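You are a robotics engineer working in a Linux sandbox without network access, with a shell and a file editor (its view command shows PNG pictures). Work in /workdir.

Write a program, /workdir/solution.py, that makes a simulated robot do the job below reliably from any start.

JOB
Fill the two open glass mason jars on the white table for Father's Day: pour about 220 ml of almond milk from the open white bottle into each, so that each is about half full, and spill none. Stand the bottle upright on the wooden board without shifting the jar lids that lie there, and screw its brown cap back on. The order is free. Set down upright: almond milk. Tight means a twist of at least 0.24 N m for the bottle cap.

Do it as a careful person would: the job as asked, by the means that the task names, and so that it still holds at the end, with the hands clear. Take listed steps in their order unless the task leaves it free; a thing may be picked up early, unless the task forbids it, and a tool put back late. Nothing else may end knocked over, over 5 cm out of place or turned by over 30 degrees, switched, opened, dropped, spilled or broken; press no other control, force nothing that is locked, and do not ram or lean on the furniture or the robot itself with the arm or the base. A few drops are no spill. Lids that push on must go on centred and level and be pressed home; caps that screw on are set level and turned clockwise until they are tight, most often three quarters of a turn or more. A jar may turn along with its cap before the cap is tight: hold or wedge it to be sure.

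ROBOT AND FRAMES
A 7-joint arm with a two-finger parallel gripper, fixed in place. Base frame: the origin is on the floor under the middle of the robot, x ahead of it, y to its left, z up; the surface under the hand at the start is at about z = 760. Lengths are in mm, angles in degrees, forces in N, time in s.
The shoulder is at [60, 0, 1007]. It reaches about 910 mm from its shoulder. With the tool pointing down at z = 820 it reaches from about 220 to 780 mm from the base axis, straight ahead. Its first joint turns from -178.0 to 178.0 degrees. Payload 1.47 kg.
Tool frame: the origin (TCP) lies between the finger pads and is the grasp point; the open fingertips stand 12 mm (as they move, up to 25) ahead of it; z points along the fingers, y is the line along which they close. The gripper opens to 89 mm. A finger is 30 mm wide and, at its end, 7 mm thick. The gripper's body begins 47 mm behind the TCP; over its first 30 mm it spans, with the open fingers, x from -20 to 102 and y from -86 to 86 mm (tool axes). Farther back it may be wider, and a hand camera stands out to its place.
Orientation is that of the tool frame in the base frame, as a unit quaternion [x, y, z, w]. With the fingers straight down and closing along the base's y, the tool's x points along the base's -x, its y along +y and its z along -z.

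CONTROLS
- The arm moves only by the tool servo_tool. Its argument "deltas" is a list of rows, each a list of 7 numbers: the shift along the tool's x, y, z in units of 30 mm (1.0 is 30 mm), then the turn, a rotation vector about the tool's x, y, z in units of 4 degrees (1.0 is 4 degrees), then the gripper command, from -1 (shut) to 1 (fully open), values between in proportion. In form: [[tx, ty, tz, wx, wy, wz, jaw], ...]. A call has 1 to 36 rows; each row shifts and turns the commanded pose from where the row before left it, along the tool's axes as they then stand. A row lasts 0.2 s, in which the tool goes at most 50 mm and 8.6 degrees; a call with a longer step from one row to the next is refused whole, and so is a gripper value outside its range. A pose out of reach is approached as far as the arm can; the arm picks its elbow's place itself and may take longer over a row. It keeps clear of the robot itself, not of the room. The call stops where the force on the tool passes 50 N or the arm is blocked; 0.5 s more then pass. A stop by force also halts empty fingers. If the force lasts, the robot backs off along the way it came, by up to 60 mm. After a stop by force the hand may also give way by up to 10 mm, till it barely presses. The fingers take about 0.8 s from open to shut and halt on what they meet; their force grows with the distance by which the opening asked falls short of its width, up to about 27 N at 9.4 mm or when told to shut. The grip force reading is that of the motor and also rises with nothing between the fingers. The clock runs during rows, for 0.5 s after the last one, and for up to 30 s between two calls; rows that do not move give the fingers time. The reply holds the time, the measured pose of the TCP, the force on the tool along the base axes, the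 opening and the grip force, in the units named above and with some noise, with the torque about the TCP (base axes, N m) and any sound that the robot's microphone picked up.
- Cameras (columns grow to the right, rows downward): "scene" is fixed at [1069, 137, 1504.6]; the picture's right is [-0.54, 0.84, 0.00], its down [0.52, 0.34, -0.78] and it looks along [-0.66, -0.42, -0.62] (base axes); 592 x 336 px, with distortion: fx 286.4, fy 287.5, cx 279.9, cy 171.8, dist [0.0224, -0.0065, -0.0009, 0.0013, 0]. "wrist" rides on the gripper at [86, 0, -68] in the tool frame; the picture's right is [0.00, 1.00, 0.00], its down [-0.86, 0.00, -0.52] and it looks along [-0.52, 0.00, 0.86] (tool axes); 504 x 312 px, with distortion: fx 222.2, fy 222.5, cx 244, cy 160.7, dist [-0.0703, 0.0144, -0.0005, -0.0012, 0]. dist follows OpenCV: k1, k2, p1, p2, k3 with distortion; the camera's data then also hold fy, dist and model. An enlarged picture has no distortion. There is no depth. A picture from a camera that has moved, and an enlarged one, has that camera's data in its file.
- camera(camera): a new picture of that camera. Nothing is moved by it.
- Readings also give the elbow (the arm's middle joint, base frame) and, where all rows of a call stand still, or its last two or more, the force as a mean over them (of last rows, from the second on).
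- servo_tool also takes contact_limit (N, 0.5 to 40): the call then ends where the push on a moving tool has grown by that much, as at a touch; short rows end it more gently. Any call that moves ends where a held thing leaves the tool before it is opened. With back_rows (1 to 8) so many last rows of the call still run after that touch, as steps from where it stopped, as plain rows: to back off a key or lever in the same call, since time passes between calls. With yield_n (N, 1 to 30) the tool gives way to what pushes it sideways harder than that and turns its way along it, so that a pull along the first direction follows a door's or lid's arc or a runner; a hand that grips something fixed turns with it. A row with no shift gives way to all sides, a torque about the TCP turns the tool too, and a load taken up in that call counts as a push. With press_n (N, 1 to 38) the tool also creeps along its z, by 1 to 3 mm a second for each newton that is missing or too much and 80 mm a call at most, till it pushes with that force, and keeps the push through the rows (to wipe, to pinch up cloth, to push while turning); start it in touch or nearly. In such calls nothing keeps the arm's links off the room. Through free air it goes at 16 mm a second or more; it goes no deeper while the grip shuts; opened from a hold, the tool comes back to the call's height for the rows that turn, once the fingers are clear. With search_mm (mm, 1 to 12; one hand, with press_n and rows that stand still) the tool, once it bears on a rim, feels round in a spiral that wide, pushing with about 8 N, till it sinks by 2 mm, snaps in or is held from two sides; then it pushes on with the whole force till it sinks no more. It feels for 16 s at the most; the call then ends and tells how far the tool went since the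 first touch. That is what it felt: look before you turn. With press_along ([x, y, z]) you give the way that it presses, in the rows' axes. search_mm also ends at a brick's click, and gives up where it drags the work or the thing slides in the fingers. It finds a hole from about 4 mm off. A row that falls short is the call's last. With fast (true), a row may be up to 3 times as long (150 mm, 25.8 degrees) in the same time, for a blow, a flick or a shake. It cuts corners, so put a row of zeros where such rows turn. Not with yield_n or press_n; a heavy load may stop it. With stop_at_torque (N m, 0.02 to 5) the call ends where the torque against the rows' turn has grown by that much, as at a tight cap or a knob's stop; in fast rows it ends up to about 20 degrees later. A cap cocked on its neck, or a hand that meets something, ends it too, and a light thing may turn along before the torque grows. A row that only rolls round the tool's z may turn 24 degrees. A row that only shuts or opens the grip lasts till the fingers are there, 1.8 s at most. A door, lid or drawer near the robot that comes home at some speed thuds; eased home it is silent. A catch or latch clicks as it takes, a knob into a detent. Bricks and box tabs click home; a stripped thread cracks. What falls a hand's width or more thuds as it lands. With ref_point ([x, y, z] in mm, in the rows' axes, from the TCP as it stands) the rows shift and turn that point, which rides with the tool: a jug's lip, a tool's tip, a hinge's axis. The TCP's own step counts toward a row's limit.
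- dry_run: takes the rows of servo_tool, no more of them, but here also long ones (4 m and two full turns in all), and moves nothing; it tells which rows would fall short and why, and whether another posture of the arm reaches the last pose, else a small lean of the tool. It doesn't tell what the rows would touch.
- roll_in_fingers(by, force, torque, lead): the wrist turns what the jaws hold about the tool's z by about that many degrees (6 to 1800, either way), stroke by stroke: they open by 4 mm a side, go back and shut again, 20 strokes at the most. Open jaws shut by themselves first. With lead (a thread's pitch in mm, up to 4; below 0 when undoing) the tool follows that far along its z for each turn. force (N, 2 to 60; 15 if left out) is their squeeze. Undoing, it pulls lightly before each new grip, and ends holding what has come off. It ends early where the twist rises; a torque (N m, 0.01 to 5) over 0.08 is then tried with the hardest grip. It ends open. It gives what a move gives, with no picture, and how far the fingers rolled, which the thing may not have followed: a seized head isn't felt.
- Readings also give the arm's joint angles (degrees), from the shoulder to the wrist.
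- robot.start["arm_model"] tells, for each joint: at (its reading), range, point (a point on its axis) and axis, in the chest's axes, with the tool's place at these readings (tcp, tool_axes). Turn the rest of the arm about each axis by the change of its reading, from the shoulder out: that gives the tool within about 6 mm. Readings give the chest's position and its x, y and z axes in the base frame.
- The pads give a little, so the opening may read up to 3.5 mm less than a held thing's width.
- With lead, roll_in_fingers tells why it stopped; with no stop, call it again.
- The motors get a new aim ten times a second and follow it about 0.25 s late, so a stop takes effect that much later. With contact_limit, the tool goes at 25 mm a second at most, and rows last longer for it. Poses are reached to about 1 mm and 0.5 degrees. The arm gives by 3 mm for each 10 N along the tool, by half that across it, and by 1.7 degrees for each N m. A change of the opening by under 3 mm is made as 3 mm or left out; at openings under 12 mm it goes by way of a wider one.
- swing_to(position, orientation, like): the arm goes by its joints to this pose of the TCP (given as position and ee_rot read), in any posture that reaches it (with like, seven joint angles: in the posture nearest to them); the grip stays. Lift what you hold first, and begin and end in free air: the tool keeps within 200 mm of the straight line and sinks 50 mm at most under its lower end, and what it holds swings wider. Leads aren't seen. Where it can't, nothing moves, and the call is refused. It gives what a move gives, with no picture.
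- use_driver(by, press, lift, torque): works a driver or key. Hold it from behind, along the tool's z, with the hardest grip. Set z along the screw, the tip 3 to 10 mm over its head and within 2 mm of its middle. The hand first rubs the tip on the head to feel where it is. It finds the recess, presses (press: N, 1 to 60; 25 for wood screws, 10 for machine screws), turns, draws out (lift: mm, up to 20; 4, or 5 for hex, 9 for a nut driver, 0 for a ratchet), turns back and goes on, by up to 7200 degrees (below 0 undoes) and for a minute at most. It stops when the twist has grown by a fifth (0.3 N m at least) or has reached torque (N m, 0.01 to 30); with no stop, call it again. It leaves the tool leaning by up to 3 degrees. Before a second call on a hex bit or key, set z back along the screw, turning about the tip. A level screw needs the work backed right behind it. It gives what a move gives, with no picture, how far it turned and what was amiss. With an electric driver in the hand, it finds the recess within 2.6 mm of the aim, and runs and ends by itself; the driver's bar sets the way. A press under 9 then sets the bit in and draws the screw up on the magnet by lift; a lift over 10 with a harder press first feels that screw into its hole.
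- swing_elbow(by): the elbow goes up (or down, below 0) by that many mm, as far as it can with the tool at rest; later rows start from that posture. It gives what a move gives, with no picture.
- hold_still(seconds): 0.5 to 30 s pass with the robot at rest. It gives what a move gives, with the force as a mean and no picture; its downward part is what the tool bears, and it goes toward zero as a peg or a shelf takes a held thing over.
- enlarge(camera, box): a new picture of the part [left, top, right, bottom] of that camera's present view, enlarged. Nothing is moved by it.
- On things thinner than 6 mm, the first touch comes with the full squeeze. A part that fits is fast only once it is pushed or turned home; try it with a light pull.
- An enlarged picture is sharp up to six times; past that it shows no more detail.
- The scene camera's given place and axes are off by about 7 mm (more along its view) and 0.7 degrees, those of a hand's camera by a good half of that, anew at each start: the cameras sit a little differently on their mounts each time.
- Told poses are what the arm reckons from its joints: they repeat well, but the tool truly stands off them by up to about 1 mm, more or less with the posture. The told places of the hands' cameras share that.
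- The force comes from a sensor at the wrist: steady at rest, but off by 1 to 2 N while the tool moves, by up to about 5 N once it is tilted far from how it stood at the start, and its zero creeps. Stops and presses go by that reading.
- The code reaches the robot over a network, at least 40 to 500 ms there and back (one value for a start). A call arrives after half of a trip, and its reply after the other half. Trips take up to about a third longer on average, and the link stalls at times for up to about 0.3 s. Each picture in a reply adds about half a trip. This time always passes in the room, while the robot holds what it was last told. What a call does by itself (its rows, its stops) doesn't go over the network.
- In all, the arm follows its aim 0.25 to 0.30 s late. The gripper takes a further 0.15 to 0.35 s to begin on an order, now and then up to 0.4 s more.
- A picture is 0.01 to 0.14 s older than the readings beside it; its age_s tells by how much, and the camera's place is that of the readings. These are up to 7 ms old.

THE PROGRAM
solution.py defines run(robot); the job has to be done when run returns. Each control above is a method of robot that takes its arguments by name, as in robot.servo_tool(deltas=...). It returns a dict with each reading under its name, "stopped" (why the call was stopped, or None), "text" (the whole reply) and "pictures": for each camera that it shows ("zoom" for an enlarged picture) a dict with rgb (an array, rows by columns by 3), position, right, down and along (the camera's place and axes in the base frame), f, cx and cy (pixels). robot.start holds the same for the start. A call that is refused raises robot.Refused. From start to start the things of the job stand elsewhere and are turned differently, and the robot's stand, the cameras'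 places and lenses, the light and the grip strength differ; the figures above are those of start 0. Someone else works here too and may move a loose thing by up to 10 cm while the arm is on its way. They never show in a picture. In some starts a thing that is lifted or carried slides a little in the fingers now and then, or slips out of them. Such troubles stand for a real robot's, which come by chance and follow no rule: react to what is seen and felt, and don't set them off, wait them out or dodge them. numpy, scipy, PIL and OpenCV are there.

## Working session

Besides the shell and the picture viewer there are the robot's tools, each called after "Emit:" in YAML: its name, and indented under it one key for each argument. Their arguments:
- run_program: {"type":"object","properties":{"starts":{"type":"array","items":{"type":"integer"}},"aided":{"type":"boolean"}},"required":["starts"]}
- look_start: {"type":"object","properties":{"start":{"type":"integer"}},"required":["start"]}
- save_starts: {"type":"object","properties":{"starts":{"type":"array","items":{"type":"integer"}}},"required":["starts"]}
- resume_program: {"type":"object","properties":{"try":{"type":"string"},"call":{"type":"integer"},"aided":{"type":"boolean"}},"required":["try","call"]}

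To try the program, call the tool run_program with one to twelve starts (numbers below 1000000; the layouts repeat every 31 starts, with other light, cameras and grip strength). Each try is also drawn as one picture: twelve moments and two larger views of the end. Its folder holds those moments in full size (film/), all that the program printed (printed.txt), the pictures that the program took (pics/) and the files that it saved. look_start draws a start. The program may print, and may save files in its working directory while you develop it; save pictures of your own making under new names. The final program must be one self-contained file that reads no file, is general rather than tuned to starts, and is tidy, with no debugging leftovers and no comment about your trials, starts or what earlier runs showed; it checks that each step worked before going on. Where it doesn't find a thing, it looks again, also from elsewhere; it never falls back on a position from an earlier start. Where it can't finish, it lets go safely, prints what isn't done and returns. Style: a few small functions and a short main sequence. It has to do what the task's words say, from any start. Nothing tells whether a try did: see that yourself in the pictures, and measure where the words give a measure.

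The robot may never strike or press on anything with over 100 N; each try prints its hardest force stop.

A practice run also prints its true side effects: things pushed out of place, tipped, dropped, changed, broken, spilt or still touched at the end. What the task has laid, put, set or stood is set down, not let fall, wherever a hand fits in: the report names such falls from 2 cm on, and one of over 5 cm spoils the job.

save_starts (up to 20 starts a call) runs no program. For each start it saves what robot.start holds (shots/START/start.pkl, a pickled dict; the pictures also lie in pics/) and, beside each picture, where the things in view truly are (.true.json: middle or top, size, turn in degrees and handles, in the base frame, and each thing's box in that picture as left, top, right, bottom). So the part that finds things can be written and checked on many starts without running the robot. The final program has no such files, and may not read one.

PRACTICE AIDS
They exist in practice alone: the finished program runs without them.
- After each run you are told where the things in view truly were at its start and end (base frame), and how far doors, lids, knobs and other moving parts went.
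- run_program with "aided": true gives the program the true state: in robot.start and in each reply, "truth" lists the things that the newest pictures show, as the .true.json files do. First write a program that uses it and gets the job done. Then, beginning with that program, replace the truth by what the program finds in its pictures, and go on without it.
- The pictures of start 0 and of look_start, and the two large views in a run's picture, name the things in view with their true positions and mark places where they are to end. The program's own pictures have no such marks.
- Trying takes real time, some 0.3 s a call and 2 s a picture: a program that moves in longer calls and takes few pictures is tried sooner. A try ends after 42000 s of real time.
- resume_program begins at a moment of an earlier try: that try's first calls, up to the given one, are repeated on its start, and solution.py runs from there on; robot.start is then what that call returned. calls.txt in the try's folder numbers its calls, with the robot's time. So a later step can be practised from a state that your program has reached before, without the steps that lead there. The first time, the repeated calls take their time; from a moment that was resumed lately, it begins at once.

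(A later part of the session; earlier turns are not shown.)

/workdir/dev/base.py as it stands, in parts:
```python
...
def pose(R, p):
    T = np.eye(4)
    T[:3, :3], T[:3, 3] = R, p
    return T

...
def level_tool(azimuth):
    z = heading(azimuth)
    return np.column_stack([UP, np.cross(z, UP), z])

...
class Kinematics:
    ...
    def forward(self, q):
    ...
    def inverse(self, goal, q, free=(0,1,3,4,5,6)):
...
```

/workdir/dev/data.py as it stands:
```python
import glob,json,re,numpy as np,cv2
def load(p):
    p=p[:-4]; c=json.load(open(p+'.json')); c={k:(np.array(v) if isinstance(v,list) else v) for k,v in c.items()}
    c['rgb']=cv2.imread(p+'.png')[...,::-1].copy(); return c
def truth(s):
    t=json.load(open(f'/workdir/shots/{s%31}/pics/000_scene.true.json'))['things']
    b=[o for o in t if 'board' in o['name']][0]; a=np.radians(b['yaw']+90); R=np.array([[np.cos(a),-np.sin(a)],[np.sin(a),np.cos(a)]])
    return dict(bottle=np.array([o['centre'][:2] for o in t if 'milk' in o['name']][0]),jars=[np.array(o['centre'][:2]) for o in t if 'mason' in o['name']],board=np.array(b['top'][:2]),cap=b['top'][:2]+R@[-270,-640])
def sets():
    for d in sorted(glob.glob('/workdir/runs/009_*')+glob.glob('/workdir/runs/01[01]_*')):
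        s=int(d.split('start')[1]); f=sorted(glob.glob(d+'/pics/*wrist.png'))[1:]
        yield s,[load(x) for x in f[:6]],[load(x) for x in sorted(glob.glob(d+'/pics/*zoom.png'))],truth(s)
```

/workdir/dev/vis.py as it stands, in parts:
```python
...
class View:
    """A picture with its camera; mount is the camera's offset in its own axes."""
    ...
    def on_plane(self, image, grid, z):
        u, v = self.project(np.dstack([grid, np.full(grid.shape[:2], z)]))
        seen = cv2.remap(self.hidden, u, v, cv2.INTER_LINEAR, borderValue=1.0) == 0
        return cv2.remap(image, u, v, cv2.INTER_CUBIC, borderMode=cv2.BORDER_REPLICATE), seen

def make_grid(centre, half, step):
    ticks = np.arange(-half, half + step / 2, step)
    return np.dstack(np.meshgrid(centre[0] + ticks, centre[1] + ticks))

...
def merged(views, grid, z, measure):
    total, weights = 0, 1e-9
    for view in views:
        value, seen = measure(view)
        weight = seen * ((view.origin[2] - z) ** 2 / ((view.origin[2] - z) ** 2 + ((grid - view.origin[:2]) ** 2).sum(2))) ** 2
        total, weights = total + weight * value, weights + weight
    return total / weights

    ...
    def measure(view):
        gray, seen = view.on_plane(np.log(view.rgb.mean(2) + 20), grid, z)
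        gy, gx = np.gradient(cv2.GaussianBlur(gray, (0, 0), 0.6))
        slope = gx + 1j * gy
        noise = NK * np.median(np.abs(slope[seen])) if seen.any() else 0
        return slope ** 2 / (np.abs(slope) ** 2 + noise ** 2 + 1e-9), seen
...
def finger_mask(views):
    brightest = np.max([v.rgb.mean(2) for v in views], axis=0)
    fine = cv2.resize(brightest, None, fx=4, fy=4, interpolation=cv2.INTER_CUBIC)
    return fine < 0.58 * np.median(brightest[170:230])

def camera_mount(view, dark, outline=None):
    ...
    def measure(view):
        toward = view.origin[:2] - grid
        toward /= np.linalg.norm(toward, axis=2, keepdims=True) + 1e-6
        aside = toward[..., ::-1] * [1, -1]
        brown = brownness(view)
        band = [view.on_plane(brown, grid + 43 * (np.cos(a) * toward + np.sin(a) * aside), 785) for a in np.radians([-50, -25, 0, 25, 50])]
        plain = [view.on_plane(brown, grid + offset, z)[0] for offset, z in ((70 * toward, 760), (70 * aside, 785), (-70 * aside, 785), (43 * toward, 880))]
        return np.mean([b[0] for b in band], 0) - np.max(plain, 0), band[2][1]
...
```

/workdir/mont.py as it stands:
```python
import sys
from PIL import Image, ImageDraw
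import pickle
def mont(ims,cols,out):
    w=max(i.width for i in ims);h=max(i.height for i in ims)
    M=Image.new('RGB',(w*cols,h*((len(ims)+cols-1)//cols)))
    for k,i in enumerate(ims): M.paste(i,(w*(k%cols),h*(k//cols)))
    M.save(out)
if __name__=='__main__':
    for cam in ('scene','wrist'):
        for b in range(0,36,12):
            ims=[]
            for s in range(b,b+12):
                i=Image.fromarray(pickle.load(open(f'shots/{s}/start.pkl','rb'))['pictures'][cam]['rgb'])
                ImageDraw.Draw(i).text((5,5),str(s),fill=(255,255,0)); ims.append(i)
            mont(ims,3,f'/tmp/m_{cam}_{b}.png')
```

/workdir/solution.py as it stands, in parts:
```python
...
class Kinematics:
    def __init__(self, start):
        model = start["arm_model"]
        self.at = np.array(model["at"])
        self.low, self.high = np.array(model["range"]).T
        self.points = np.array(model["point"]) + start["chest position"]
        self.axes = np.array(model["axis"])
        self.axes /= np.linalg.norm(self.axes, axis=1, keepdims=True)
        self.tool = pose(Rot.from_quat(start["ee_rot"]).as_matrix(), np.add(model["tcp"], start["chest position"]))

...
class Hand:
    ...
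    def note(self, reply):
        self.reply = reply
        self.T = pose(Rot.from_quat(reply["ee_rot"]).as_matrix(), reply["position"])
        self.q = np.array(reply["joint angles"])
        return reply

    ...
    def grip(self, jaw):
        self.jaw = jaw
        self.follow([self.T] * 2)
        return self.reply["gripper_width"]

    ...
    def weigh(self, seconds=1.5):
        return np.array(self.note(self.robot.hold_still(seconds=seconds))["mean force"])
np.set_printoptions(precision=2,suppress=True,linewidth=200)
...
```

```bash
cd /workdir && cat dev/fit.py dev/e3.py dev/t4.py; cat runs/007_start0/printed.txt | cut -c1-200 | head -60; python3 -c "
import pickle,numpy as np
s=pickle.load(open('shots/0/start.pkl','rb')); m=s['arm_model']
for k,v in m.items(): print(k,np.round(v,2).tolist() if not isinstance(v,str) else v)"
```

```text
from base import *
exec(open('e0.py').read())
jar=np.array([334,-551.]); rad=lambda p: np.degrees(np.arctan2(p[1],p[0]-60)); az=rad(jar)+70
for t,c in ((55,[324,-440,895]),(60,[323,-436,896]),(88,[322,-430,919]),(50,[324,-445,894])):
    T=pour_pose(jar,az,t); print(t,T[:3,:3].T@(c-T[:3,3]))
A=[(80,225.2,[-6.47,-6.44,-6.4,-6.37,-6.35,-6.32]),(82,232.8,[-6.35,-6.24,-6.19,-6.14,-6.03,-5.98]),(84,240.5,[-5.49,-5.34,-5.22,-5.17,-5.13,-5.11]),(86.1,248.2,[-5.04,-4.91,-4.81,-4.75,-4.69,-4.63]),(87.8,255.8,[-4.23,-4.1,-4.02,-3.95,-3.92,-3.87])]
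A=[(78,217.5,[-6.81,-6.83,-6.83,-6.81,-6.85,-6.85])]+A
runA=dict(sched=[(0,76)]+[p for th,t,f in A for p in ((t-6*1.06-.5-.6+.27,th-2),(t-6*1.06-.5+.27,th))],st=[([t-1.06*(5-i) for i in range(6)],f) for th,t,f in A],t0=208,w0=-6.55,w1=(-4.04,256.0))
runB=dict(sched=[(0,70),(137.4+.27,70),(138.2+.27,83.8),(142.0+.27,83.8),(142.2+.27,85.9),(146+.27,85.9),(146.2+.27,88.3)],st=[([139.8,140.8,141.9],[-6.08,-5.81,-5.61]),([143.8,144.8,145.9],[-5.19,-4.95,-4.77]),([147.8,148.8,149.9],[-4.45,-4.22,-4.09])],t0=137,w0=-6.45,w1=(-3.99,150.3))
z=np.arange(1,222,1.0)+.5; r=np.interp(z,*BOTTLE.T)-1
TT=np.arange(50,110,.5); VV=[]
for t in TT:
    y=np.clip(((222-z)/np.tan(np.radians(t))-18)/r,-1,1); VV.append((r*r*(np.pi/2+np.arcsin(y)+y*np.sqrt(1-y*y))).sum()/1e3)
def sim(R,p):
    on,k,e,sc=p[:4]; ts=np.arange(R['t0'],R['t0']+55,.02); th=np.interp(ts,*np.array(R['sched']).T)
    room=sc*(np.interp(on,TT,VV)-np.interp(th,TT,VV)); P=0; out=[]
    for x in room: P+=.02*k*max((x-P)/100,0)**e; out.append(P)
    return ts,np.array(out)
def res(p):
    o=[]
    for R,b in ((runA,p[4]),(runB,p[5])):
        ts,P=sim(R,p)
        for t,f in R['st']:
            d=np.array(f)-(b+.0101*np.interp(np.array(t)-.35,ts,P)); o+=list((d-d.mean())/.02)+[d.mean()/.14]
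        o+=[(R['w0']-b)/.1,(R['w1'][0]-b-.0101*np.interp(R['w1'][1],ts,P))/.14]
    return np.array(o)
s=least_squares(res,[78,20,1.5,1,-6.5,-6.5],diff_step=1e-4); print(s.x,np.sqrt(np.diag(np.linalg.inv(s.jac.T@s.jac))),s.fun.std()); print(s.fun.round(1))
for R in (runA,runB): ts,P=sim(R,s.x); print(np.interp(R['w1'][1],ts,P))
def run(robot):
    H=Hand(robot); H.jaw=SHUT
    robot.start['pictures']=robot.camera(camera='scene')['pictures']
    jar=np.array([334,-551.]); rad=lambda p: np.degrees(np.arctan2(p[1],p[0]-60)); az=rad(jar)+70
    H.move(pour_pose(jar,az,70,BACK),speed=60,spin=12)
    zoom(robot,[*jar,830],130)
    print('w0',H.weigh(1)[2],H.reply['time_s'])
    for t in STEPS:
        T=pour_pose(jar,az,t,BACK); t0=H.reply['time_s']
        n=max(1,int(gap(H.T,T)[1]/3))
        H.follow([blend(H.T,T,(i+1)/n) for i in range(n)]); t1=H.reply['time_s']
        f=np.array([(H.weigh(0.5)[2],H.reply['time_s']) for i in range(3)]); print(t,round(np.degrees(np.arccos(H.T[2,0])),1),t0,t1,f.ravel())
    zoom(robot,[*jar,830],130)
    H.move(pour_pose(jar,az,60,BACK),speed=100,spin=30)
    print(H.weigh(2))
    zoom(robot,[*jar,830],130)
from data import *
from base import *
import time
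exec(open('vis.py').read())
np.set_printoptions(precision=2,suppress=True,linewidth=220)
S=list(sets()); g=make_grid((250,-80),800,2.5)
r=np.linalg.norm(g-SHOULDER,axis=2); reach=(r>200)&(r<860)
def rep(sc,cs):
    sc=np.where(reach,sc,-1); o=''; rest=sc.copy()
    for c in cs:
        d=np.linalg.norm(g-c,axis=2); k=np.argmax(np.where(d<40,sc,-1)); o+=f'{sc.flat[k]:.2f}({d.flat[k]:.0f}) '; rest[d<60]=-1
    k=np.argmax(rest); return o+f'/ {rest.flat[k]:.2f}@{g.reshape(-1,2)[k].astype(int)}'
for s,sv,zs,t in S:
    t0=time.time()
    V=[View(p) for p in sv]; dark=finger_mask(V); m,_=camera_mount(V[0],dark); V=[View(p,m) for p in sv]
    for v in V: v.hidden=cv2.dilate(dark[::4,::4].astype('f4'),np.ones((5,5)))
    j=ring_score(V,g,JAR_RINGS,2.5); b=ring_score(V,g,[(982,18.5)],2.5); b2=band_score(V,g); c=cap_score(V,g)
    print(s,'J',rep(j,t['jars']),' B',rep(b,[t['bottle']]),'B2',rep(b2,[t['bottle']]),'sum',rep(b+b2/2,[t['bottle']]),' C',rep(c,[t['cap']]).split('@')[0],f'{time.time()-t0:.1f}')
w0 -6.39 137.3
84 83.8 137.3 138.7 [ -6.08 139.8   -5.81 140.8   -5.61 141.9 ]
86 85.9 141.9 142.7 [ -5.19 143.8   -4.95 144.8   -4.77 145.9 ]
88 88.3 145.9 146.7 [ -4.45 147.8   -4.22 148.8   -4.09 149.9 ]
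[ 2.24  1.1  -3.99]
at [-79.56, 3.86, -1.8, 84.26, 0.17, 91.76, 98.87]
range [[-175.0, 175.0], [-116.0, 118.0], [-175.0, 175.0], [-3.0, 181.0], [-175.0, 175.0], [-95.0, 178.0], [-175.0, 175.0]]
point [[60.0, 0.0, 0.0], [60.0, 0.0, 0.0], [63.6, -19.4, 292.3], [71.4, -71.2, 288.8], [122.7, -407.1, 377.5], [122.7, -407.1, 377.5], [134.2, -482.4, 280.6]]
axis [[0.0, 0.0, 1.0], [0.98, 0.18, 0.0], [0.01, -0.07, 1.0], [0.99, 0.15, -0.0], [0.15, -0.99, 0.03], [0.99, 0.15, 0.0], [0.0, -0.0, -1.0]]Traceback (most recent call last):
  File "<string>", line 4, in <module>
    for k,v in m.items(): print(k,np.round(v,2).tolist() if not isinstance(v,str) else v)
                                  ~~~~~~~~^^^^^
    return _wrapfunc(a, 'round', decimals=decimals, out=out)
    return _wrapit(obj, method, *args, **kwds)
    result = getattr(arr, method)(*args, **kwds)
numpy._core._exceptions._UFuncOutputCastingError: Cannot cast ufunc 'multiply' output from dtype('float64') to dtype('bool') with casting rule 'same_kind'
```

```bash
cd /workdir/dev && cat > t5.py <<'E'
from base import *
import pickle,time
s=pickle.load(open('../shots/0/start.pkl','rb')); K=Kinematics(s)
SH=np.array([60.,0])
t0=time.time()
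for z in (860,930,1012,1070):
    print('z',z,'  rel:',list(range(10,130,10)))
    for r in range(300,860,50):
        o=''
        for rel in range(10,130,10):
            T=pose(level_tool(rel),[60+r,0,z]); q=K.inverse(T,[-25,35,0,120,90,90,-155])
            if q is None: o+='   --   '
            else:
                m=np.minimum(q-K.low,K.high-q); o+=f'{m.min():4.0f}J{m.argmin()+1}{"*" if q[3]<40 else " "} '
        print(r,o)
print(time.time()-t0)
for r,rel in ((400,90),(500,70),(600,60),(780,40)):
    T=pose(level_tool(rel),[60+r,0,860]); q=K.inverse(T,[-25,35,0,120,90,90,-155]); print(r,rel,q.round(),K.forward(q)[1][[3,4,6]].round().tolist())
E
python3 t5.py
```

```text
z 860   rel: [10, 20, 30, 40, 50, 60, 70, 80, 90, 100, 110, 120]
300    --      --      --      --      --      2J7     5J7     7J7     9J7    10J7    11J7    11J7  
350    --      --      --      --      1J7     5J7     8J7    11J7    13J7    15J7    15J7    15J7  
400    --      --      --      1J7     5J7     9J7    12J7    15J7    17J7    19J7    20J7    21J7  
450    --      --      0J7     4J7     8J7    12J7    16J7    19J7    22J7    24J7    26J7    28J7  
500    --      --      4J7     8J7    12J7    17J7    21J7    24J7    28J7    31J7    34J7    38J7  
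550    --      2J7     7J7    11J7    16J7    21J7    25J7    30J7    34J7    38J7    40J2     --   
600    --      5J7    10J7    15J7    20J7    26J7    31J7    36J7    41J7    38J2*    --      --   
650    1J7     7J7    13J7    19J7    25J7    31J7    37J7    43J7    36J2*    --      --      --   
700    2J7    10J7    17J7    24J7    30J7    37J7    44J7    35J2*    --      --      --      --   
750    4J7    13J7    21J7    29J7    37J7    45J7    33J2*    --      --      --      --      --   
800    6J7    17J7    27J7    36J7    45J7     --      --      --      --      --      --      --   
850   10J7    23J7    35J7    39J2     --      --      --      --      --      --      --      --   
z 930   rel: [10, 20, 30, 40, 50, 60, 70, 80, 90, 100, 110, 120]
300    --      --      --      7J4    13J7    14J7    15J7    15J7    16J7    16J7    16J7    15J7  
350    --      --      6J4    13J7    14J7    16J7    17J7    19J7    20J7    20J7    20J7    20J7  
400    2J7     8J7    11J7    14J7    16J7    18J7    20J7    22J7    24J7    25J7    25J7    25J7  
450    2J7     7J7    11J7    15J7    18J7    21J7    24J7    26J7    28J7    30J7    31J7    32J7  
500    2J7     8J7    13J7    17J7    21J7    24J7    27J7    30J7    33J7    35J7    38J7    42J7  
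550    2J7     8J7    14J7    19J7    24J7    28J7    31J7    35J7    39J7    43J7    49J7     --   
600    3J7    10J7    16J7    22J7    27J7    32J7    36J7    40J7    45J7    48J2     --      --   
650    4J7    12J7    19J7    25J7    31J7    36J7    41J7    47J7    47J2     --      --      --   
700    5J7    14J7    22J7    29J7    36J7    42J7    48J7    47J2     --      --      --      --   
750    6J7    17J7    26J7    34J7    41J7    49J7    46J2     --      --      --      --      --   
800    9J7    21J7    31J7    40J7    49J7    41J4*    --      --      --      --      --      --   
850   13J7    27J7    39J7    50J2     --      --      --      --      --      --      --      --   
z 1012   rel: [10, 20, 30, 40, 50, 60, 70, 80, 90, 100, 110, 120]
300    --      --      --      4J4    13J4    22J4    28J7    27J7    26J7    25J7    24J7    22J7  
350    --      --      3J4    11J4    19J4    28J4    30J7    29J7    29J7    29J7    28J7    27J7  
400    7J4     8J4    12J4    19J4    26J4    31J7    32J7    32J7    33J7    33J7    33J7    32J7  
450    9J7    18J4    21J4    27J4    31J7    33J7    34J7    35J7    36J7    37J7    38J7    39J7  
500    8J7    18J7    25J7    29J7    32J7    35J7    37J7    39J7    41J7    43J7    45J7    41J6  
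550    7J7    17J7    25J7    30J7    34J7    37J7    40J7    43J7    46J7    49J7    48J6     --   
600    7J7    17J7    25J7    31J7    36J7    40J7    44J7    48J7    52J7    53J4     --      --   
650    8J7    19J7    27J7    34J7    39J7    44J7    49J7    54J7    52J4     --      --      --   
700    9J7    20J7    30J7    37J7    43J7    49J7    55J7    52J4     --      --      --      --   
750   10J7    23J7    33J7    41J7    48J7    55J7    50J4     --      --      --      --      --   
800   13J7    27J7    38J7    47J7    55J7    45J4     --      --      --      --      --      --   
850   18J7    35J7    46J7    55J4     --      --      --      --      --      --      --      --   
z 1070   rel: [10, 20, 30, 40, 50, 60, 70, 80, 90, 100, 110, 120]
300    --      --      --      6J4    15J4    24J4    32J4    35J7    33J7    32J7    30J7    28J7  
350    5J4     3J4     6J4    13J4    21J4    29J4    38J4    37J7    36J7    36J7    34J7    33J7  
400   13J4    12J4    15J4    20J4    28J4    36J4    40J7    40J7    40J7    39J7    39J7    39J7  
450   15J7    21J4    23J4    29J4    36J4    41J7    42J7    42J7    43J7    44J7    45J7    40J6  
500   12J7    26J7    33J4    37J4    41J7    42J7    44J7    45J7    47J7    49J7    47J6    38J6  
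550   11J7    24J7    33J7    38J7    42J7    44J7    47J7    49J7    52J7    56J7    46J6     --   
600   11J7    24J7    33J7    39J7    43J7    47J7    50J7    54J7    58J7    51J4     --      --   
650   11J7    24J7    34J7    41J7    46J7    50J7    54J7    59J7    51J4     --      --      --   
700   12J7    26J7    36J7    44J7    49J7    54J7    60J7    50J4     --      --      --      --   
750   14J7    29J7    40J7    48J7    54J7    61J7    48J4     --      --      --      --      --   
800   17J7    34J7    45J7    53J7    61J7    42J4*    --      --      --      --      --      --   
850   25J7    42J7    53J7    53J4     --      --      --      --      --      --      --      --   
0.9944396018981934
400 90 [ -34.   39.    0.  115.   59.  104. -158.] [[247.0, -124.0, 1203.0], [431.0, -247.0, 930.0], [460.0, -150.0, 860.0]]
500 70 [ -30.   39.    0.  115.   81.   94. -154.] [[254.0, -112.0, 1203.0], [445.0, -221.0, 928.0], [509.0, -141.0, 860.0]]
600 60 [ -24.   44.    0.  105.   95.   87. -149.] [[282.0, -97.0, 1180.0], [503.0, -195.0, 925.0], [585.0, -130.0, 860.0]]
780 40 [ -12.   59.    0.   76.  119.   65. -142.] [[333.0, -60.0, 1111.0], [621.0, -123.0, 920.0], [725.0, -96.0, 860.0]]
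```

```bash
cd /workdir/dev && python3 t4.py; nproc; python3 -c "
import json;print(json.load(open('../runs/010_start3/pics/'+sorted(__import__('os').listdir('../runs/010_start3/pics'))[-2])))"; ls ../runs/010_start3/pics
```

```text
0 J 0.19(1) 0.28(2) / 0.20@[ 577 -330]  B 0.53(3) / 0.36@[  92 -365] B2 0.93(6) / 0.52@[  90 -467] sum 0.84(1) / 0.36@[  92 -365]  C 0.90(3) / 0.51 3.4
1 J 0.26(4) 0.33(2) / 0.25@[600 167]  B 0.63(1) / 0.44@[390 482] B2 0.61(6) / 0.54@[757 165] sum 0.80(1) / 0.44@[390 482]  C 0.90(2) / 0.56 3.3
2 J 0.27(6) 0.37(5) / 0.23@[595 200]  B 0.55(7) / 0.30@[ 325 -270] B2 1.02(3) / 0.45@[857 125] sum 0.96(4) / 0.35@[247 210]  C 0.79(5) / 0.71 3.5
10 J 0.16(6) 0.24(10) / 0.23@[ 567 -330]  B 0.12(11) / 0.43@[  87 -360] B2 0.63(4) / 0.59@[ 417 -590] sum 0.33(8) / 0.43@[  87 -360]  C 0.90(4) / 0.61 3.5
11 J 0.27(3) 0.32(3) / 0.27@[217 250]  B 0.46(5) / 0.39@[ 107 -345] B2 0.29(35) / 0.57@[ 445 -562] sum 0.46(4) / 0.39@[ 107 -345]  C 0.90(2) / 0.58 3.5
12 J 0.29(5) 0.19(5) / 0.28@[215 255]  B 0.50(5) / 0.42@[ 110 -345] B2 0.68(6) / 0.54@[ 122 -437] sum 0.74(2) / 0.42@[ 110 -345]  C 0.90(3) / 0.54 3.4
13 J 0.25(12) 0.37(9) / 0.23@[215 237]  B 0.54(10) / 0.40@[ 107 -382] B2 0.64(9) / 0.52@[  87 -487] sum 0.76(8) / 0.40@[ 110 -382]  C 0.91(7) / 0.60 3.4
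14 J 0.27(6) 0.44(5) / 0.31@[595 167]  B 0.73(3) / 0.41@[432 240] B2 0.61(2) / 0.58@[752 167] sum 1.00(3) / 0.41@[387 482]  C 0.90(2) / 0.58 3.5
3 J 0.28(2) 0.40(4) / 0.31@[597 170]  B 0.53(4) / 0.47@[387 482] B2 0.58(3) / 0.58@[755 167] sum 0.67(2) / 0.47@[387 482]  C 0.91(2) / 0.58 3.6
4 J 0.32(4) 0.39(2) / 0.29@[600 210]  B 0.64(1) / 0.44@[392 512] B2 0.58(3) / 0.46@[720 -92] sum 0.85(1) / 0.45@[ 275 -217]  C 0.90(0) / 0.59 3.4
5 J 0.34(2) 0.28(2) / 0.29@[597 170]  B 0.61(2) / 0.41@[387 485] B2 0.79(4) / 0.55@[755 170] sum 0.86(2) / 0.41@[387 485]  C 0.90(0) / 0.57 3.6
6 J 0.35(2) 0.40(5) / 0.22@[215 250]  B 0.44(9) / 0.41@[ 110 -345] B2 1.01(5) / 0.60@[ 100 -430] sum 0.83(7) / 0.41@[ 110 -345]  C 0.92(4) / 0.52 3.5
7 J 0.15(9) 0.36(8) / 0.23@[ 570 -330]  B 0.56(9) / 0.43@[  90 -365] B2 0.80(4) / 0.52@[ 407 -592] sum 0.73(5) / 0.43@[  90 -365]  C 0.90(4) / 0.44 3.3
8 J 0.31(5) 0.41(5) / 0.29@[595 207]  B 0.55(4) / 0.45@[390 510] B2 0.52(4) / 0.44@[ 715 -102] sum 0.81(4) / 0.47@[ 272 -215]  C 0.91(4) / 0.56 3.6
9 J 0.36(4) 0.29(7) / 0.19@[ 570 -327]  B 0.58(6) / 0.44@[  92 -362] B2 0.90(2) / 0.58@[  65 -462] sum 1.01(6) / 0.44@[  92 -362]  C 0.92(7) / 0.67 3.3
15 J 0.25(3) 0.30(3) / 0.21@[ 570 -330]  B 0.39(5) / 0.37@[  90 -365] B2 0.95(1) / 0.55@[ 405 -595] sum 0.77(1) / 0.37@[  90 -365]  C 0.91(1) / 0.58 3.7
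17 J 0.16(10) 0.33(3) / 0.19@[ 542 -360]  B 0.71(4) / 0.52@[  72 -387] B2 0.65(16) / 0.52@[  50 -502] sum 0.98(1) / 0.52@[  72 -387]  C 0.91(1) / 0.64 3.7
18 J 0.25(6) 0.32(4) / 0.20@[ 532 -245]  B 0.72(6) / 0.49@[  67 -385] B2 0.82(6) / 0.63@[ 370 -627] sum 1.05(8) / 0.49@[  67 -385]  C 0.92(4) / 0.66 3.1
19 J 0.15(4) 0.40(4) / 0.25@[ 600 -365]  B 0.64(5) / 0.43@[ 107 -385] B2 0.78(2) / 0.53@[ 127 -502] sum 1.01(5) / 0.40@[ 110 -385]  C 0.90(4) / 0.70 3.1
22 J 0.26(4) 0.25(1) / 0.19@[ 570 -395]  B 0.69(5) / 0.42@[  92 -405] B2 0.92(2) / 0.53@[ 407 -665] sum 1.09(3) / 0.40@[  92 -405]  C 0.92(1) / 0.70 3.1
23 J 0.35(9) 0.34(5) / 0.25@[602 115]  B 0.58(9) / 0.41@[390 450] B2 0.57(3) / 0.48@[750 107] sum 0.76(4) / 0.34@[ 272 -272]  C 0.86(5) / 0.52 3.4
24 J 0.06(31) 0.12(10) / 0.29@[ 567 -397]  B 0.43(12) / 0.42@[  90 -405] B2 0.88(3) / 0.50@[  92 -530] sum 0.73(8) / 0.42@[  90 -405]  C 0.90(6) / 0.71 3.3
25 J 0.35(3) 0.34(4) / 0.28@[600 115]  B 0.63(8) / 0.38@[387 450] B2 0.40(2) / 0.51@[ 660 -180] sum 0.69(8) / 0.38@[ 695 -240]  C 0.87(5) / 0.53 3.1
26 J 0.31(4) 0.23(3) / 0.25@[515 202]  B 0.57(4) / 0.42@[395 692] B2 0.57(6) / 0.53@[757 107] sum 0.84(4) / 0.42@[395 692]  C 0.86(2) / 0.56 3.6
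27 J 0.35(1) 0.37(2) / 0.30@[595 167]  B 0.72(4) / 0.43@[387 485] B2 0.93(2) / 0.55@[750 167] sum 1.15(1) / 0.43@[387 485]  C 0.88(2) / 0.57 3.6
30 J 0.35(3) 0.33(4) / 0.24@[ 572 -330]  B 0.64(5) / 0.44@[  87 -367] B2 0.43(28) / 0.53@[  82 -470] sum 0.73(3) / 0.44@[  87 -367]  C 0.92(1) / 0.67 3.6
2
{'position': [246.5, -148.3, 1145.7], 'right': [0.8572, 0.515, 0.0037], 'down': [0.4381, -0.7329, 0.5205], 'along': [0.2707, -0.4446, -0.8539], 'f': 965.2, 'cx': 229.6, 'cy': 376.5, 'age_s': 0.053}
000_scene.json
000_scene.png
000_wrist.json
000_wrist.png
004_wrist.json
004_wrist.png
006_wrist.json
006_wrist.png
009_wrist.json
009_wrist.png
011_wrist.json
011_wrist.png
013_wrist.json
013_wrist.png
016_wrist.json
016_wrist.png
018_wrist.json
018_wrist.png
019_zoom.json
019_zoom.png
022_wrist.json
022_wrist.png
023_zoom.json
023_zoom.png
025_wrist.json
025_wrist.png
026_zoom.json
026_zoom.png
028_wrist.json
028_wrist.png
029_zoom.json
029_zoom.png
```

```bash
cd /workdir/dev && cat > t6.py <<'E'
from data import *
from base import *
import sys; sys.path.insert(0,'..')
from mont import mont
exec(open('vis.py').read())
g=make_grid((250,-80),800,2.5)
ims=[]
for s,sv,zs,t in sets():
    if s not in (0,2,24,25,13,8): continue
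    V=[View(p) for p in sv]; dark=finger_mask(V); m,_=camera_mount(V[0],dark); V=[View(p,m) for p in sv]
    for v in V: v.hidden=cv2.dilate(dark[::4,::4].astype('f4'),np.ones((5,5)))
    def col(k):
        def f(v):
            gray=v.rgb.mean(2); white=np.median(v.rgb[gray>np.percentile(gray,70)],axis=0)
            return v.on_plane((v.rgb/white)[...,k].astype('f4'),g,760)
        return merged(V,g,760,f)
    im=np.dstack([col(k) for k in (2,1,0)])
    ims.append(np.clip(im*200,0,255).astype('u1')[::-1].copy())
cv2.imwrite('/tmp/a.png',np.vstack([np.hstack(ims[:3]),np.hstack(ims[3:])]))
E
python3 t6.py
```

```text
(no output)
```

View /tmp/a.png

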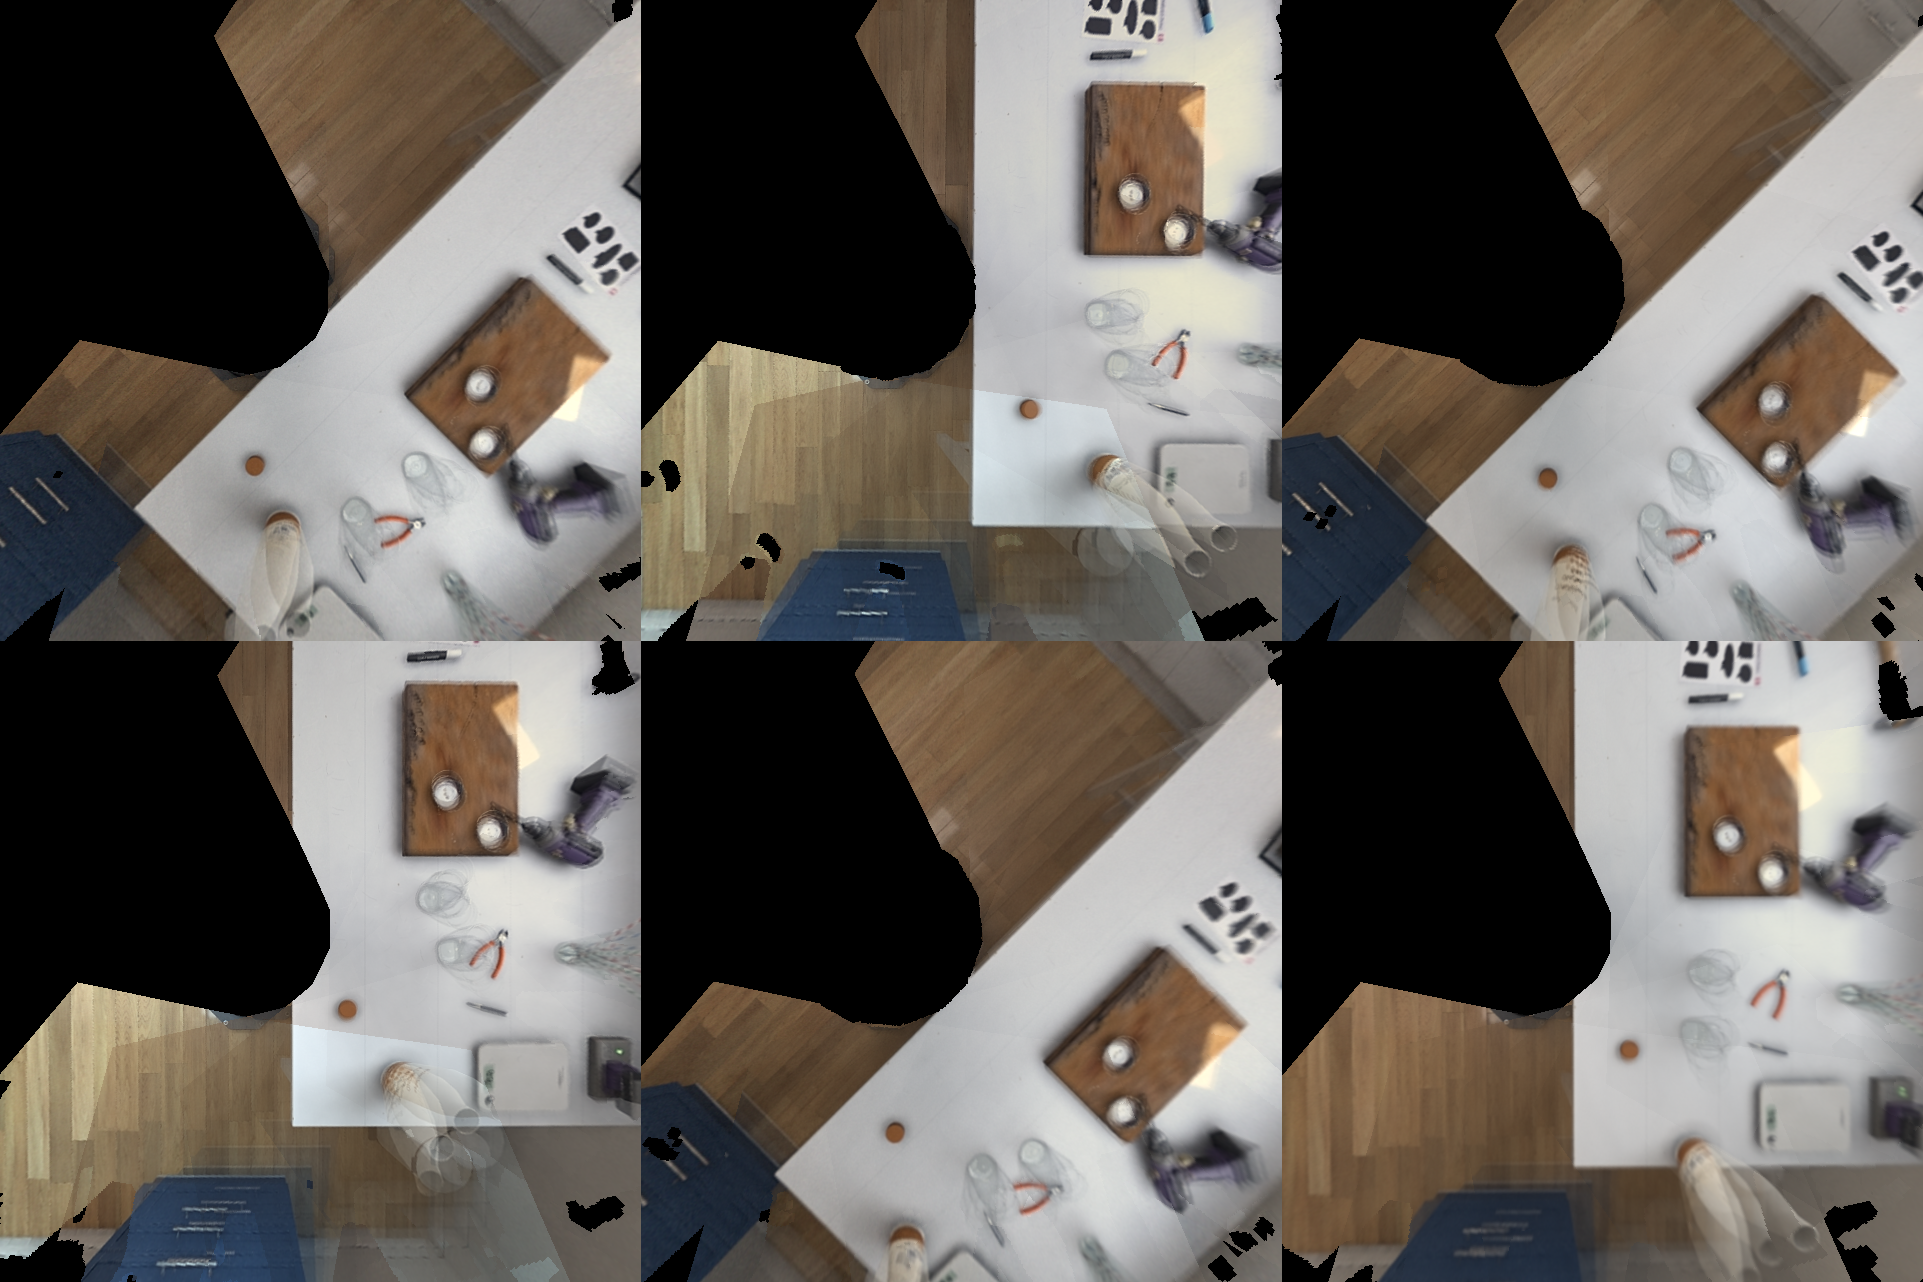

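```bash
cd /workdir/dev && cat > main.py <<'E'
"""Pours almond milk into two jars, screws the bottle's cap on and stands the bottle on the board.

Lengths are in mm, angles in degrees, forces in N and volumes in ml. Poses are 4 x 4 matrices in the base frame.
"""
from collections import namedtuple

import cv2
import numpy as np
from scipy import ndimage
from scipy.optimize import least_squares
from scipy.signal import fftconvolve
from scipy.spatial.transform import Rotation

PORTION = 220.0
MILK_WEIGHT = 0.0101
TIGHT_TWIST = 0.33

TABLE, BOARD = 760.0, 793.0
JAR_RIM = TABLE + 122
BOTTLE_HEIGHT, CAPPED_HEIGHT, EMPTY_WEIGHT = 222.0, 226.0, 0.5
BOTTLE_PROFILE = np.array([[0, 8, 130, 165, 202, 222], [38, 43, 43, 36, 19, 19]], float)
CAP_HEIGHT, CAP_RADIUS, CAP_BORE = 17.0, 22.3, 19.6

BOTTLE_GRASP = 100.0
CAP_GRASP = 25.0
CARRY_Z, HOVER_Z, SWING_Z = 1025.0, 1075.0, 1180.0
FULL_OPENING = 89.0
SHOULDER = np.array([60.0, 0.0])
UP = np.array([0.0, 0.0, 1.0])


class Trouble(Exception):
    """A step did not work."""


# Geometry

def turn(axis, degrees):
    return Rotation.from_rotvec(np.radians(degrees) * np.asarray(axis, float)).as_matrix()


def pose(axes, place=(0, 0, 0)):
    matrix = np.eye(4)
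    matrix[:3, :3], matrix[:3, 3] = axes, place
    return matrix


def shifted(start, by):
    return pose(start[:3, :3], start[:3, 3] + by)


def at_height(start, z):
    return shifted(start, (z - start[2, 3]) * UP)


def heading(degrees):
    return np.array([np.cos(np.radians(degrees)), np.sin(np.radians(degrees)), 0.0])


def bearing(place):
    return np.degrees(np.arctan2(place[1] - SHOULDER[1], place[0] - SHOULDER[0]))


def polar(degrees, reach):
    return SHOULDER + reach * heading(degrees)[:2]


def distance(a, b):
    return np.linalg.norm(np.subtract(a, b), axis=-1)


def side_pose(place, z, slant):
    """The tool level, its camera on top, pointing by slant to the left of straight away from the shoulder."""
    ahead = heading(bearing(place) + slant)
    return pose(np.column_stack([UP, np.cross(ahead, UP), ahead]), [*place, z])


def down_pose(place, z, wrist=-165):
    """The tool pointing down, with the last joint at about wrist."""
    ahead = heading(bearing(place) - wrist)
    return pose(np.column_stack([ahead, np.cross(ahead, UP), -UP]), [*place, z])


def rotation_between(a, b):
    return Rotation.from_matrix(a[:3, :3].T @ b[:3, :3]).as_rotvec(degrees=True)


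def between(a, b, share):
    """A pose on the way from a to b, which leads in an arc round the shoulder."""
    frames = [pose(turn(UP, angle), [*SHOULDER, 0]) for angle in
              np.interp([0, 1, share], [0, 1], [bearing(a[:2, 3]), bearing(b[:2, 3])])]
    a, b = np.linalg.inv(frames[0]) @ a, np.linalg.inv(frames[1]) @ b
    return frames[2] @ pose(a[:3, :3] @ turn(rotation_between(a, b), share), a[:3, 3] + share * (b - a)[:3, 3])


# The arm

class ArmModel:
    def __init__(self, start):
        model = start["arm_model"]
        self.readings = np.array(model["at"])
        self.low, self.high = np.array(model["range"]).T
        self.points = np.add(model["point"], start["chest position"])
        self.axes = model["axis"] / np.linalg.norm(model["axis"], axis=1, keepdims=True)
        self.tool = pose(Rotation.from_quat(start["ee_rot"]).as_matrix(), np.add(model["tcp"], start["chest position"]))

    def forward(self, joints):
        """The tool's pose, and a point on each joint's axis and its direction."""
        turns = Rotation.from_rotvec((joints - self.readings)[:, None] * self.axes, degrees=True).as_matrix()
        link, points, axes = np.eye(4), [], []
        for rotation, point, axis in zip(turns, self.points, self.axes):
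            points.append(link[:3, :3] @ point + link[:3, 3])
            axes.append(link[:3, :3] @ axis)
            link = link @ pose(rotation, point - rotation @ point)
        return link @ self.tool, np.array(points), np.array(axes)

    def inverse(self, goal):
        """Joint angles for a side or down pose with the elbow up, or None."""
        toward = bearing(goal[:2, 3])
        if goal[2, 2] < -0.7:
            wrist = (toward - np.degrees(np.arctan2(goal[1, 0], goal[0, 0])) + 180) % 360 - 180
            joints = np.array([toward, 0, 0, 90, 0, 90, wrist])
        else:
            joints = np.array([toward - 25, 35, 0, 120, 90, 90, np.degrees(np.arccos(min(goal[2, 0], 1))) - 150])
        for _ in range(40):
            tool, points, axes = self.forward(joints)
            error = np.r_[(goal - tool)[:3, 3] / 300, tool[:3, :3] @ np.radians(rotation_between(tool, goal))]
            if np.abs(error).max() < 1e-3:
                return joints
            slope = np.vstack([np.cross(axes, tool[:3, 3] - points).T / 300, axes.T]) * [1, 1, 0, 1, 1, 1, 1]
            step = np.degrees(slope.T @ np.linalg.solve(slope @ slope.T + 1e-3 * np.eye(6), error))
            joints = np.clip(joints + step / max(1, np.abs(step).max() / 25), self.low, self.high)
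        return None


class Hand:
    """Moves the tool and keeps its latest readings."""

    def __init__(self, robot):
        self.robot, self.arm = robot, ArmModel(robot.start)
        self.opening = FULL_OPENING
        self.note(robot.start)

    def note(self, reply):
        self.reply, self.time, self.width = reply, reply["time_s"], reply["gripper_width"]
        self.pose = pose(Rotation.from_quat(reply["ee_rot"]).as_matrix(), reply["position"])
        self.place, self.z = self.pose[:2, 3], self.pose[2, 3]
        return reply["stopped"]

    def follow(self, poses, **options):
        """Runs one row for each pose and tells why it was stopped, if it was."""
        jaw = 2 * self.opening / FULL_OPENING - 1
        rows = [[*((b - a)[:3, 3] @ a[:3, :3] / 30), *(rotation_between(a, b) / 4), jaw]
                for a, b in zip([self.pose, *poses], poses)]
        return self.note(self.robot.servo_tool(deltas=np.array(rows).tolist(), **options))

    def move(self, goal, speed=200, spin=35):
        """Goes through free air, starting and ending softly."""
        seconds = max(distance(goal[:3, 3], self.pose[:3, 3]) / speed,
                      np.linalg.norm(rotation_between(self.pose, goal)) / spin)
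        count = int(seconds * 1.5 / 0.2) + 2
        shares = np.arange(1, count + 1) / count
        if count > 36:
            self.move(between(self.pose, goal, 0.5), speed, spin)
            self.move(goal, speed, spin)
        elif self.follow([between(self.pose, goal, s * s * (3 - 2 * s)) for s in shares]):
            raise Trouble(f"a move was stopped ({self.reply['stopped']})")

    def rise(self, z, speed=150):
        if self.z < z:
            self.move(at_height(self.pose, z), speed)

    def feel(self, goal, speed=7, limit=3):
        """Goes slowly toward the goal and tells whether something was touched on the way."""
        count = int(np.clip(distance(goal[:3, 3], self.pose[:3, 3]) / speed / 0.2, 1, 36))
        return bool(self.follow([between(self.pose, goal, (i + 1) / count) for i in range(count)], contact_limit=limit))

    def travel(self, goal):
        """Goes over the top of things to the goal, with a swing where the posture has to change."""
        joints = self.arm.inverse(goal)
        if joints is None:
            raise Trouble("a place is out of reach")
        if np.abs(joints - self.reply["joint angles"])[4:].max() > 70 or abs(goal[2, 2] - self.pose[2, 2]) > 0.5:
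            near = polar(bearing(self.place), min(distance(self.place, SHOULDER), 520))
            self.rise(HOVER_Z - 30)
            self.move(pose(self.pose[:3, :3], [*near, SWING_Z]))
            via = pose(goal[:3, :3], [*polar(bearing(goal[:2, 3]), 500), SWING_Z])
            self.note(self.robot.swing_to(position=via[:3, 3].tolist(), like=joints.tolist(),
                                          orientation=Rotation.from_matrix(via[:3, :3]).as_quat().tolist()))
        self.rise(min(goal[2, 3], HOVER_Z) - 5)
        self.move(goal)

    def roll(self, degrees, spin=80, **options):
        """Turns about the tool's z, clockwise as seen from behind."""
        count = int(np.ceil(abs(degrees) / spin / 0.2))
        return self.follow([self.pose @ pose(turn(UP, degrees * (i + 1) / count)) for i in range(count)], **options)

    def grip(self, opening):
        self.opening = opening
        self.follow([self.pose] * 2)
        return self.width

    def load(self):
        """The downward force on the tool at rest."""
        self.note(self.robot.hold_still(seconds=0.5))
        return -self.reply["mean force"][2]

    def weigh(self, times=8):
        """The mean of several loads; each small move gives the reading a fresh error."""
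        start, loads = self.pose, []
        for i in range(times):
            self.follow([shifted(start, UP * 3 * (1 - i % 2))])
            loads.append(self.load())
        return np.mean(loads)


# Keeping clear: the hand and the held bottle are balls (x, y, z, radius) in the tool frame,
# and what stands on the table is a column (x, y, top, radius).

HAND_BALLS = np.array([[0, side * y, z, r] for side in (1, -1) for y, z, r in ((52, 0, 18), (62, -60, 27))]
                      + [[84, side * 24, -68, 23] for side in (1, -1)]
                      + [[0, 0, z, 48] for z in (-100, -150, -200, -247)], float)
BOTTLE_BALLS = np.array([[z - BOTTLE_GRASP, 0, 0, np.interp(z, *BOTTLE_PROFILE)] for z in np.linspace(15, 222, 19)])


def placed(balls, tool):
    return np.column_stack([balls[:, :3] @ tool[:3, :3].T + tool[:3, 3], balls[:, 3]])


def jar_columns(jars):
    return np.array([[*jar, top, radius] for jar in jars for top, radius in ((JAR_RIM, 33), (JAR_RIM - 20, 48))])


def gaps(balls, columns):
    """How far each ball's middle lies beside and above each column."""
    return np.maximum(distance(balls[:, None, :2], columns[:, :2]) - columns[:, 3], 0), balls[:, 2:3] - columns[:, 2]


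def ease(arm, poses, columns):
    """The least room (mm) that the arm has at these poses; a joint near its end counts as little room."""
    least = np.inf
    for tool in poses:
        joints = arm.inverse(tool)
        if joints is None:
            return -np.inf
        elbow, wrist = arm.forward(joints)[1][3:5]
        balls = np.vstack([placed(HAND_BALLS, tool), np.column_stack([np.linspace(wrist, elbow, 6), np.full(6, 58)])])
        beside, above = gaps(balls, columns)
        room = np.hypot(beside, np.maximum(above, 0)) - balls[:, 3:]
        least = min(least, room.min(), 2.5 * np.minimum(joints - arm.low, arm.high - joints).min(), joints[3] - 15)
    return least


SLANTS = np.arange(30, 121, 7.5)


def grasp_pose(place, floor, slant):
    tool = side_pose(place, floor + BOTTLE_GRASP, slant)
    return shifted(tool, -2 * tool[:3, 2])


def withdrawn(tool):
    return shifted(tool, 40 * UP - 45 * tool[:3, 2])


def best_slant(arm, place, floor, jars):
    """From which side the hand best holds a bottle that stands here, and the room that it then has."""
    grasps = [grasp_pose(place, floor, slant) for slant in SLANTS]
    rooms = [ease(arm, [grasp, withdrawn(grasp), at_height(grasp, HOVER_Z)], jar_columns(jars)) for grasp in grasps]
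    return SLANTS[np.argmax(rooms)], max(rooms)


# Pictures

CAMERA_PLACE = np.array([86.0, 0.0, -68.0])
CAMERA_AXES = np.array([[0, 1, 0], [-0.855, 0, -0.519], [-0.519, 0, 0.855]])
FINGER_OUTLINE = np.array([[8, 44.4, 12], [0, 44.4, 12], [-8, 44.4, 12], [-15, 44.4, 6], [-15, 44.4, 0],
                           [-15, 44.4, -6], [15, 48, 12], [15, 51.4, 7], [15, 51.4, 2]])


class View:
    """A picture with its camera. The colours are relative to white, and mount is the camera's offset."""

    def __init__(self, picture, white, mount=np.zeros(3)):
        self.camera = picture
        self.rgb = ((picture["rgb"] + 4.0) / white).astype(np.float32)
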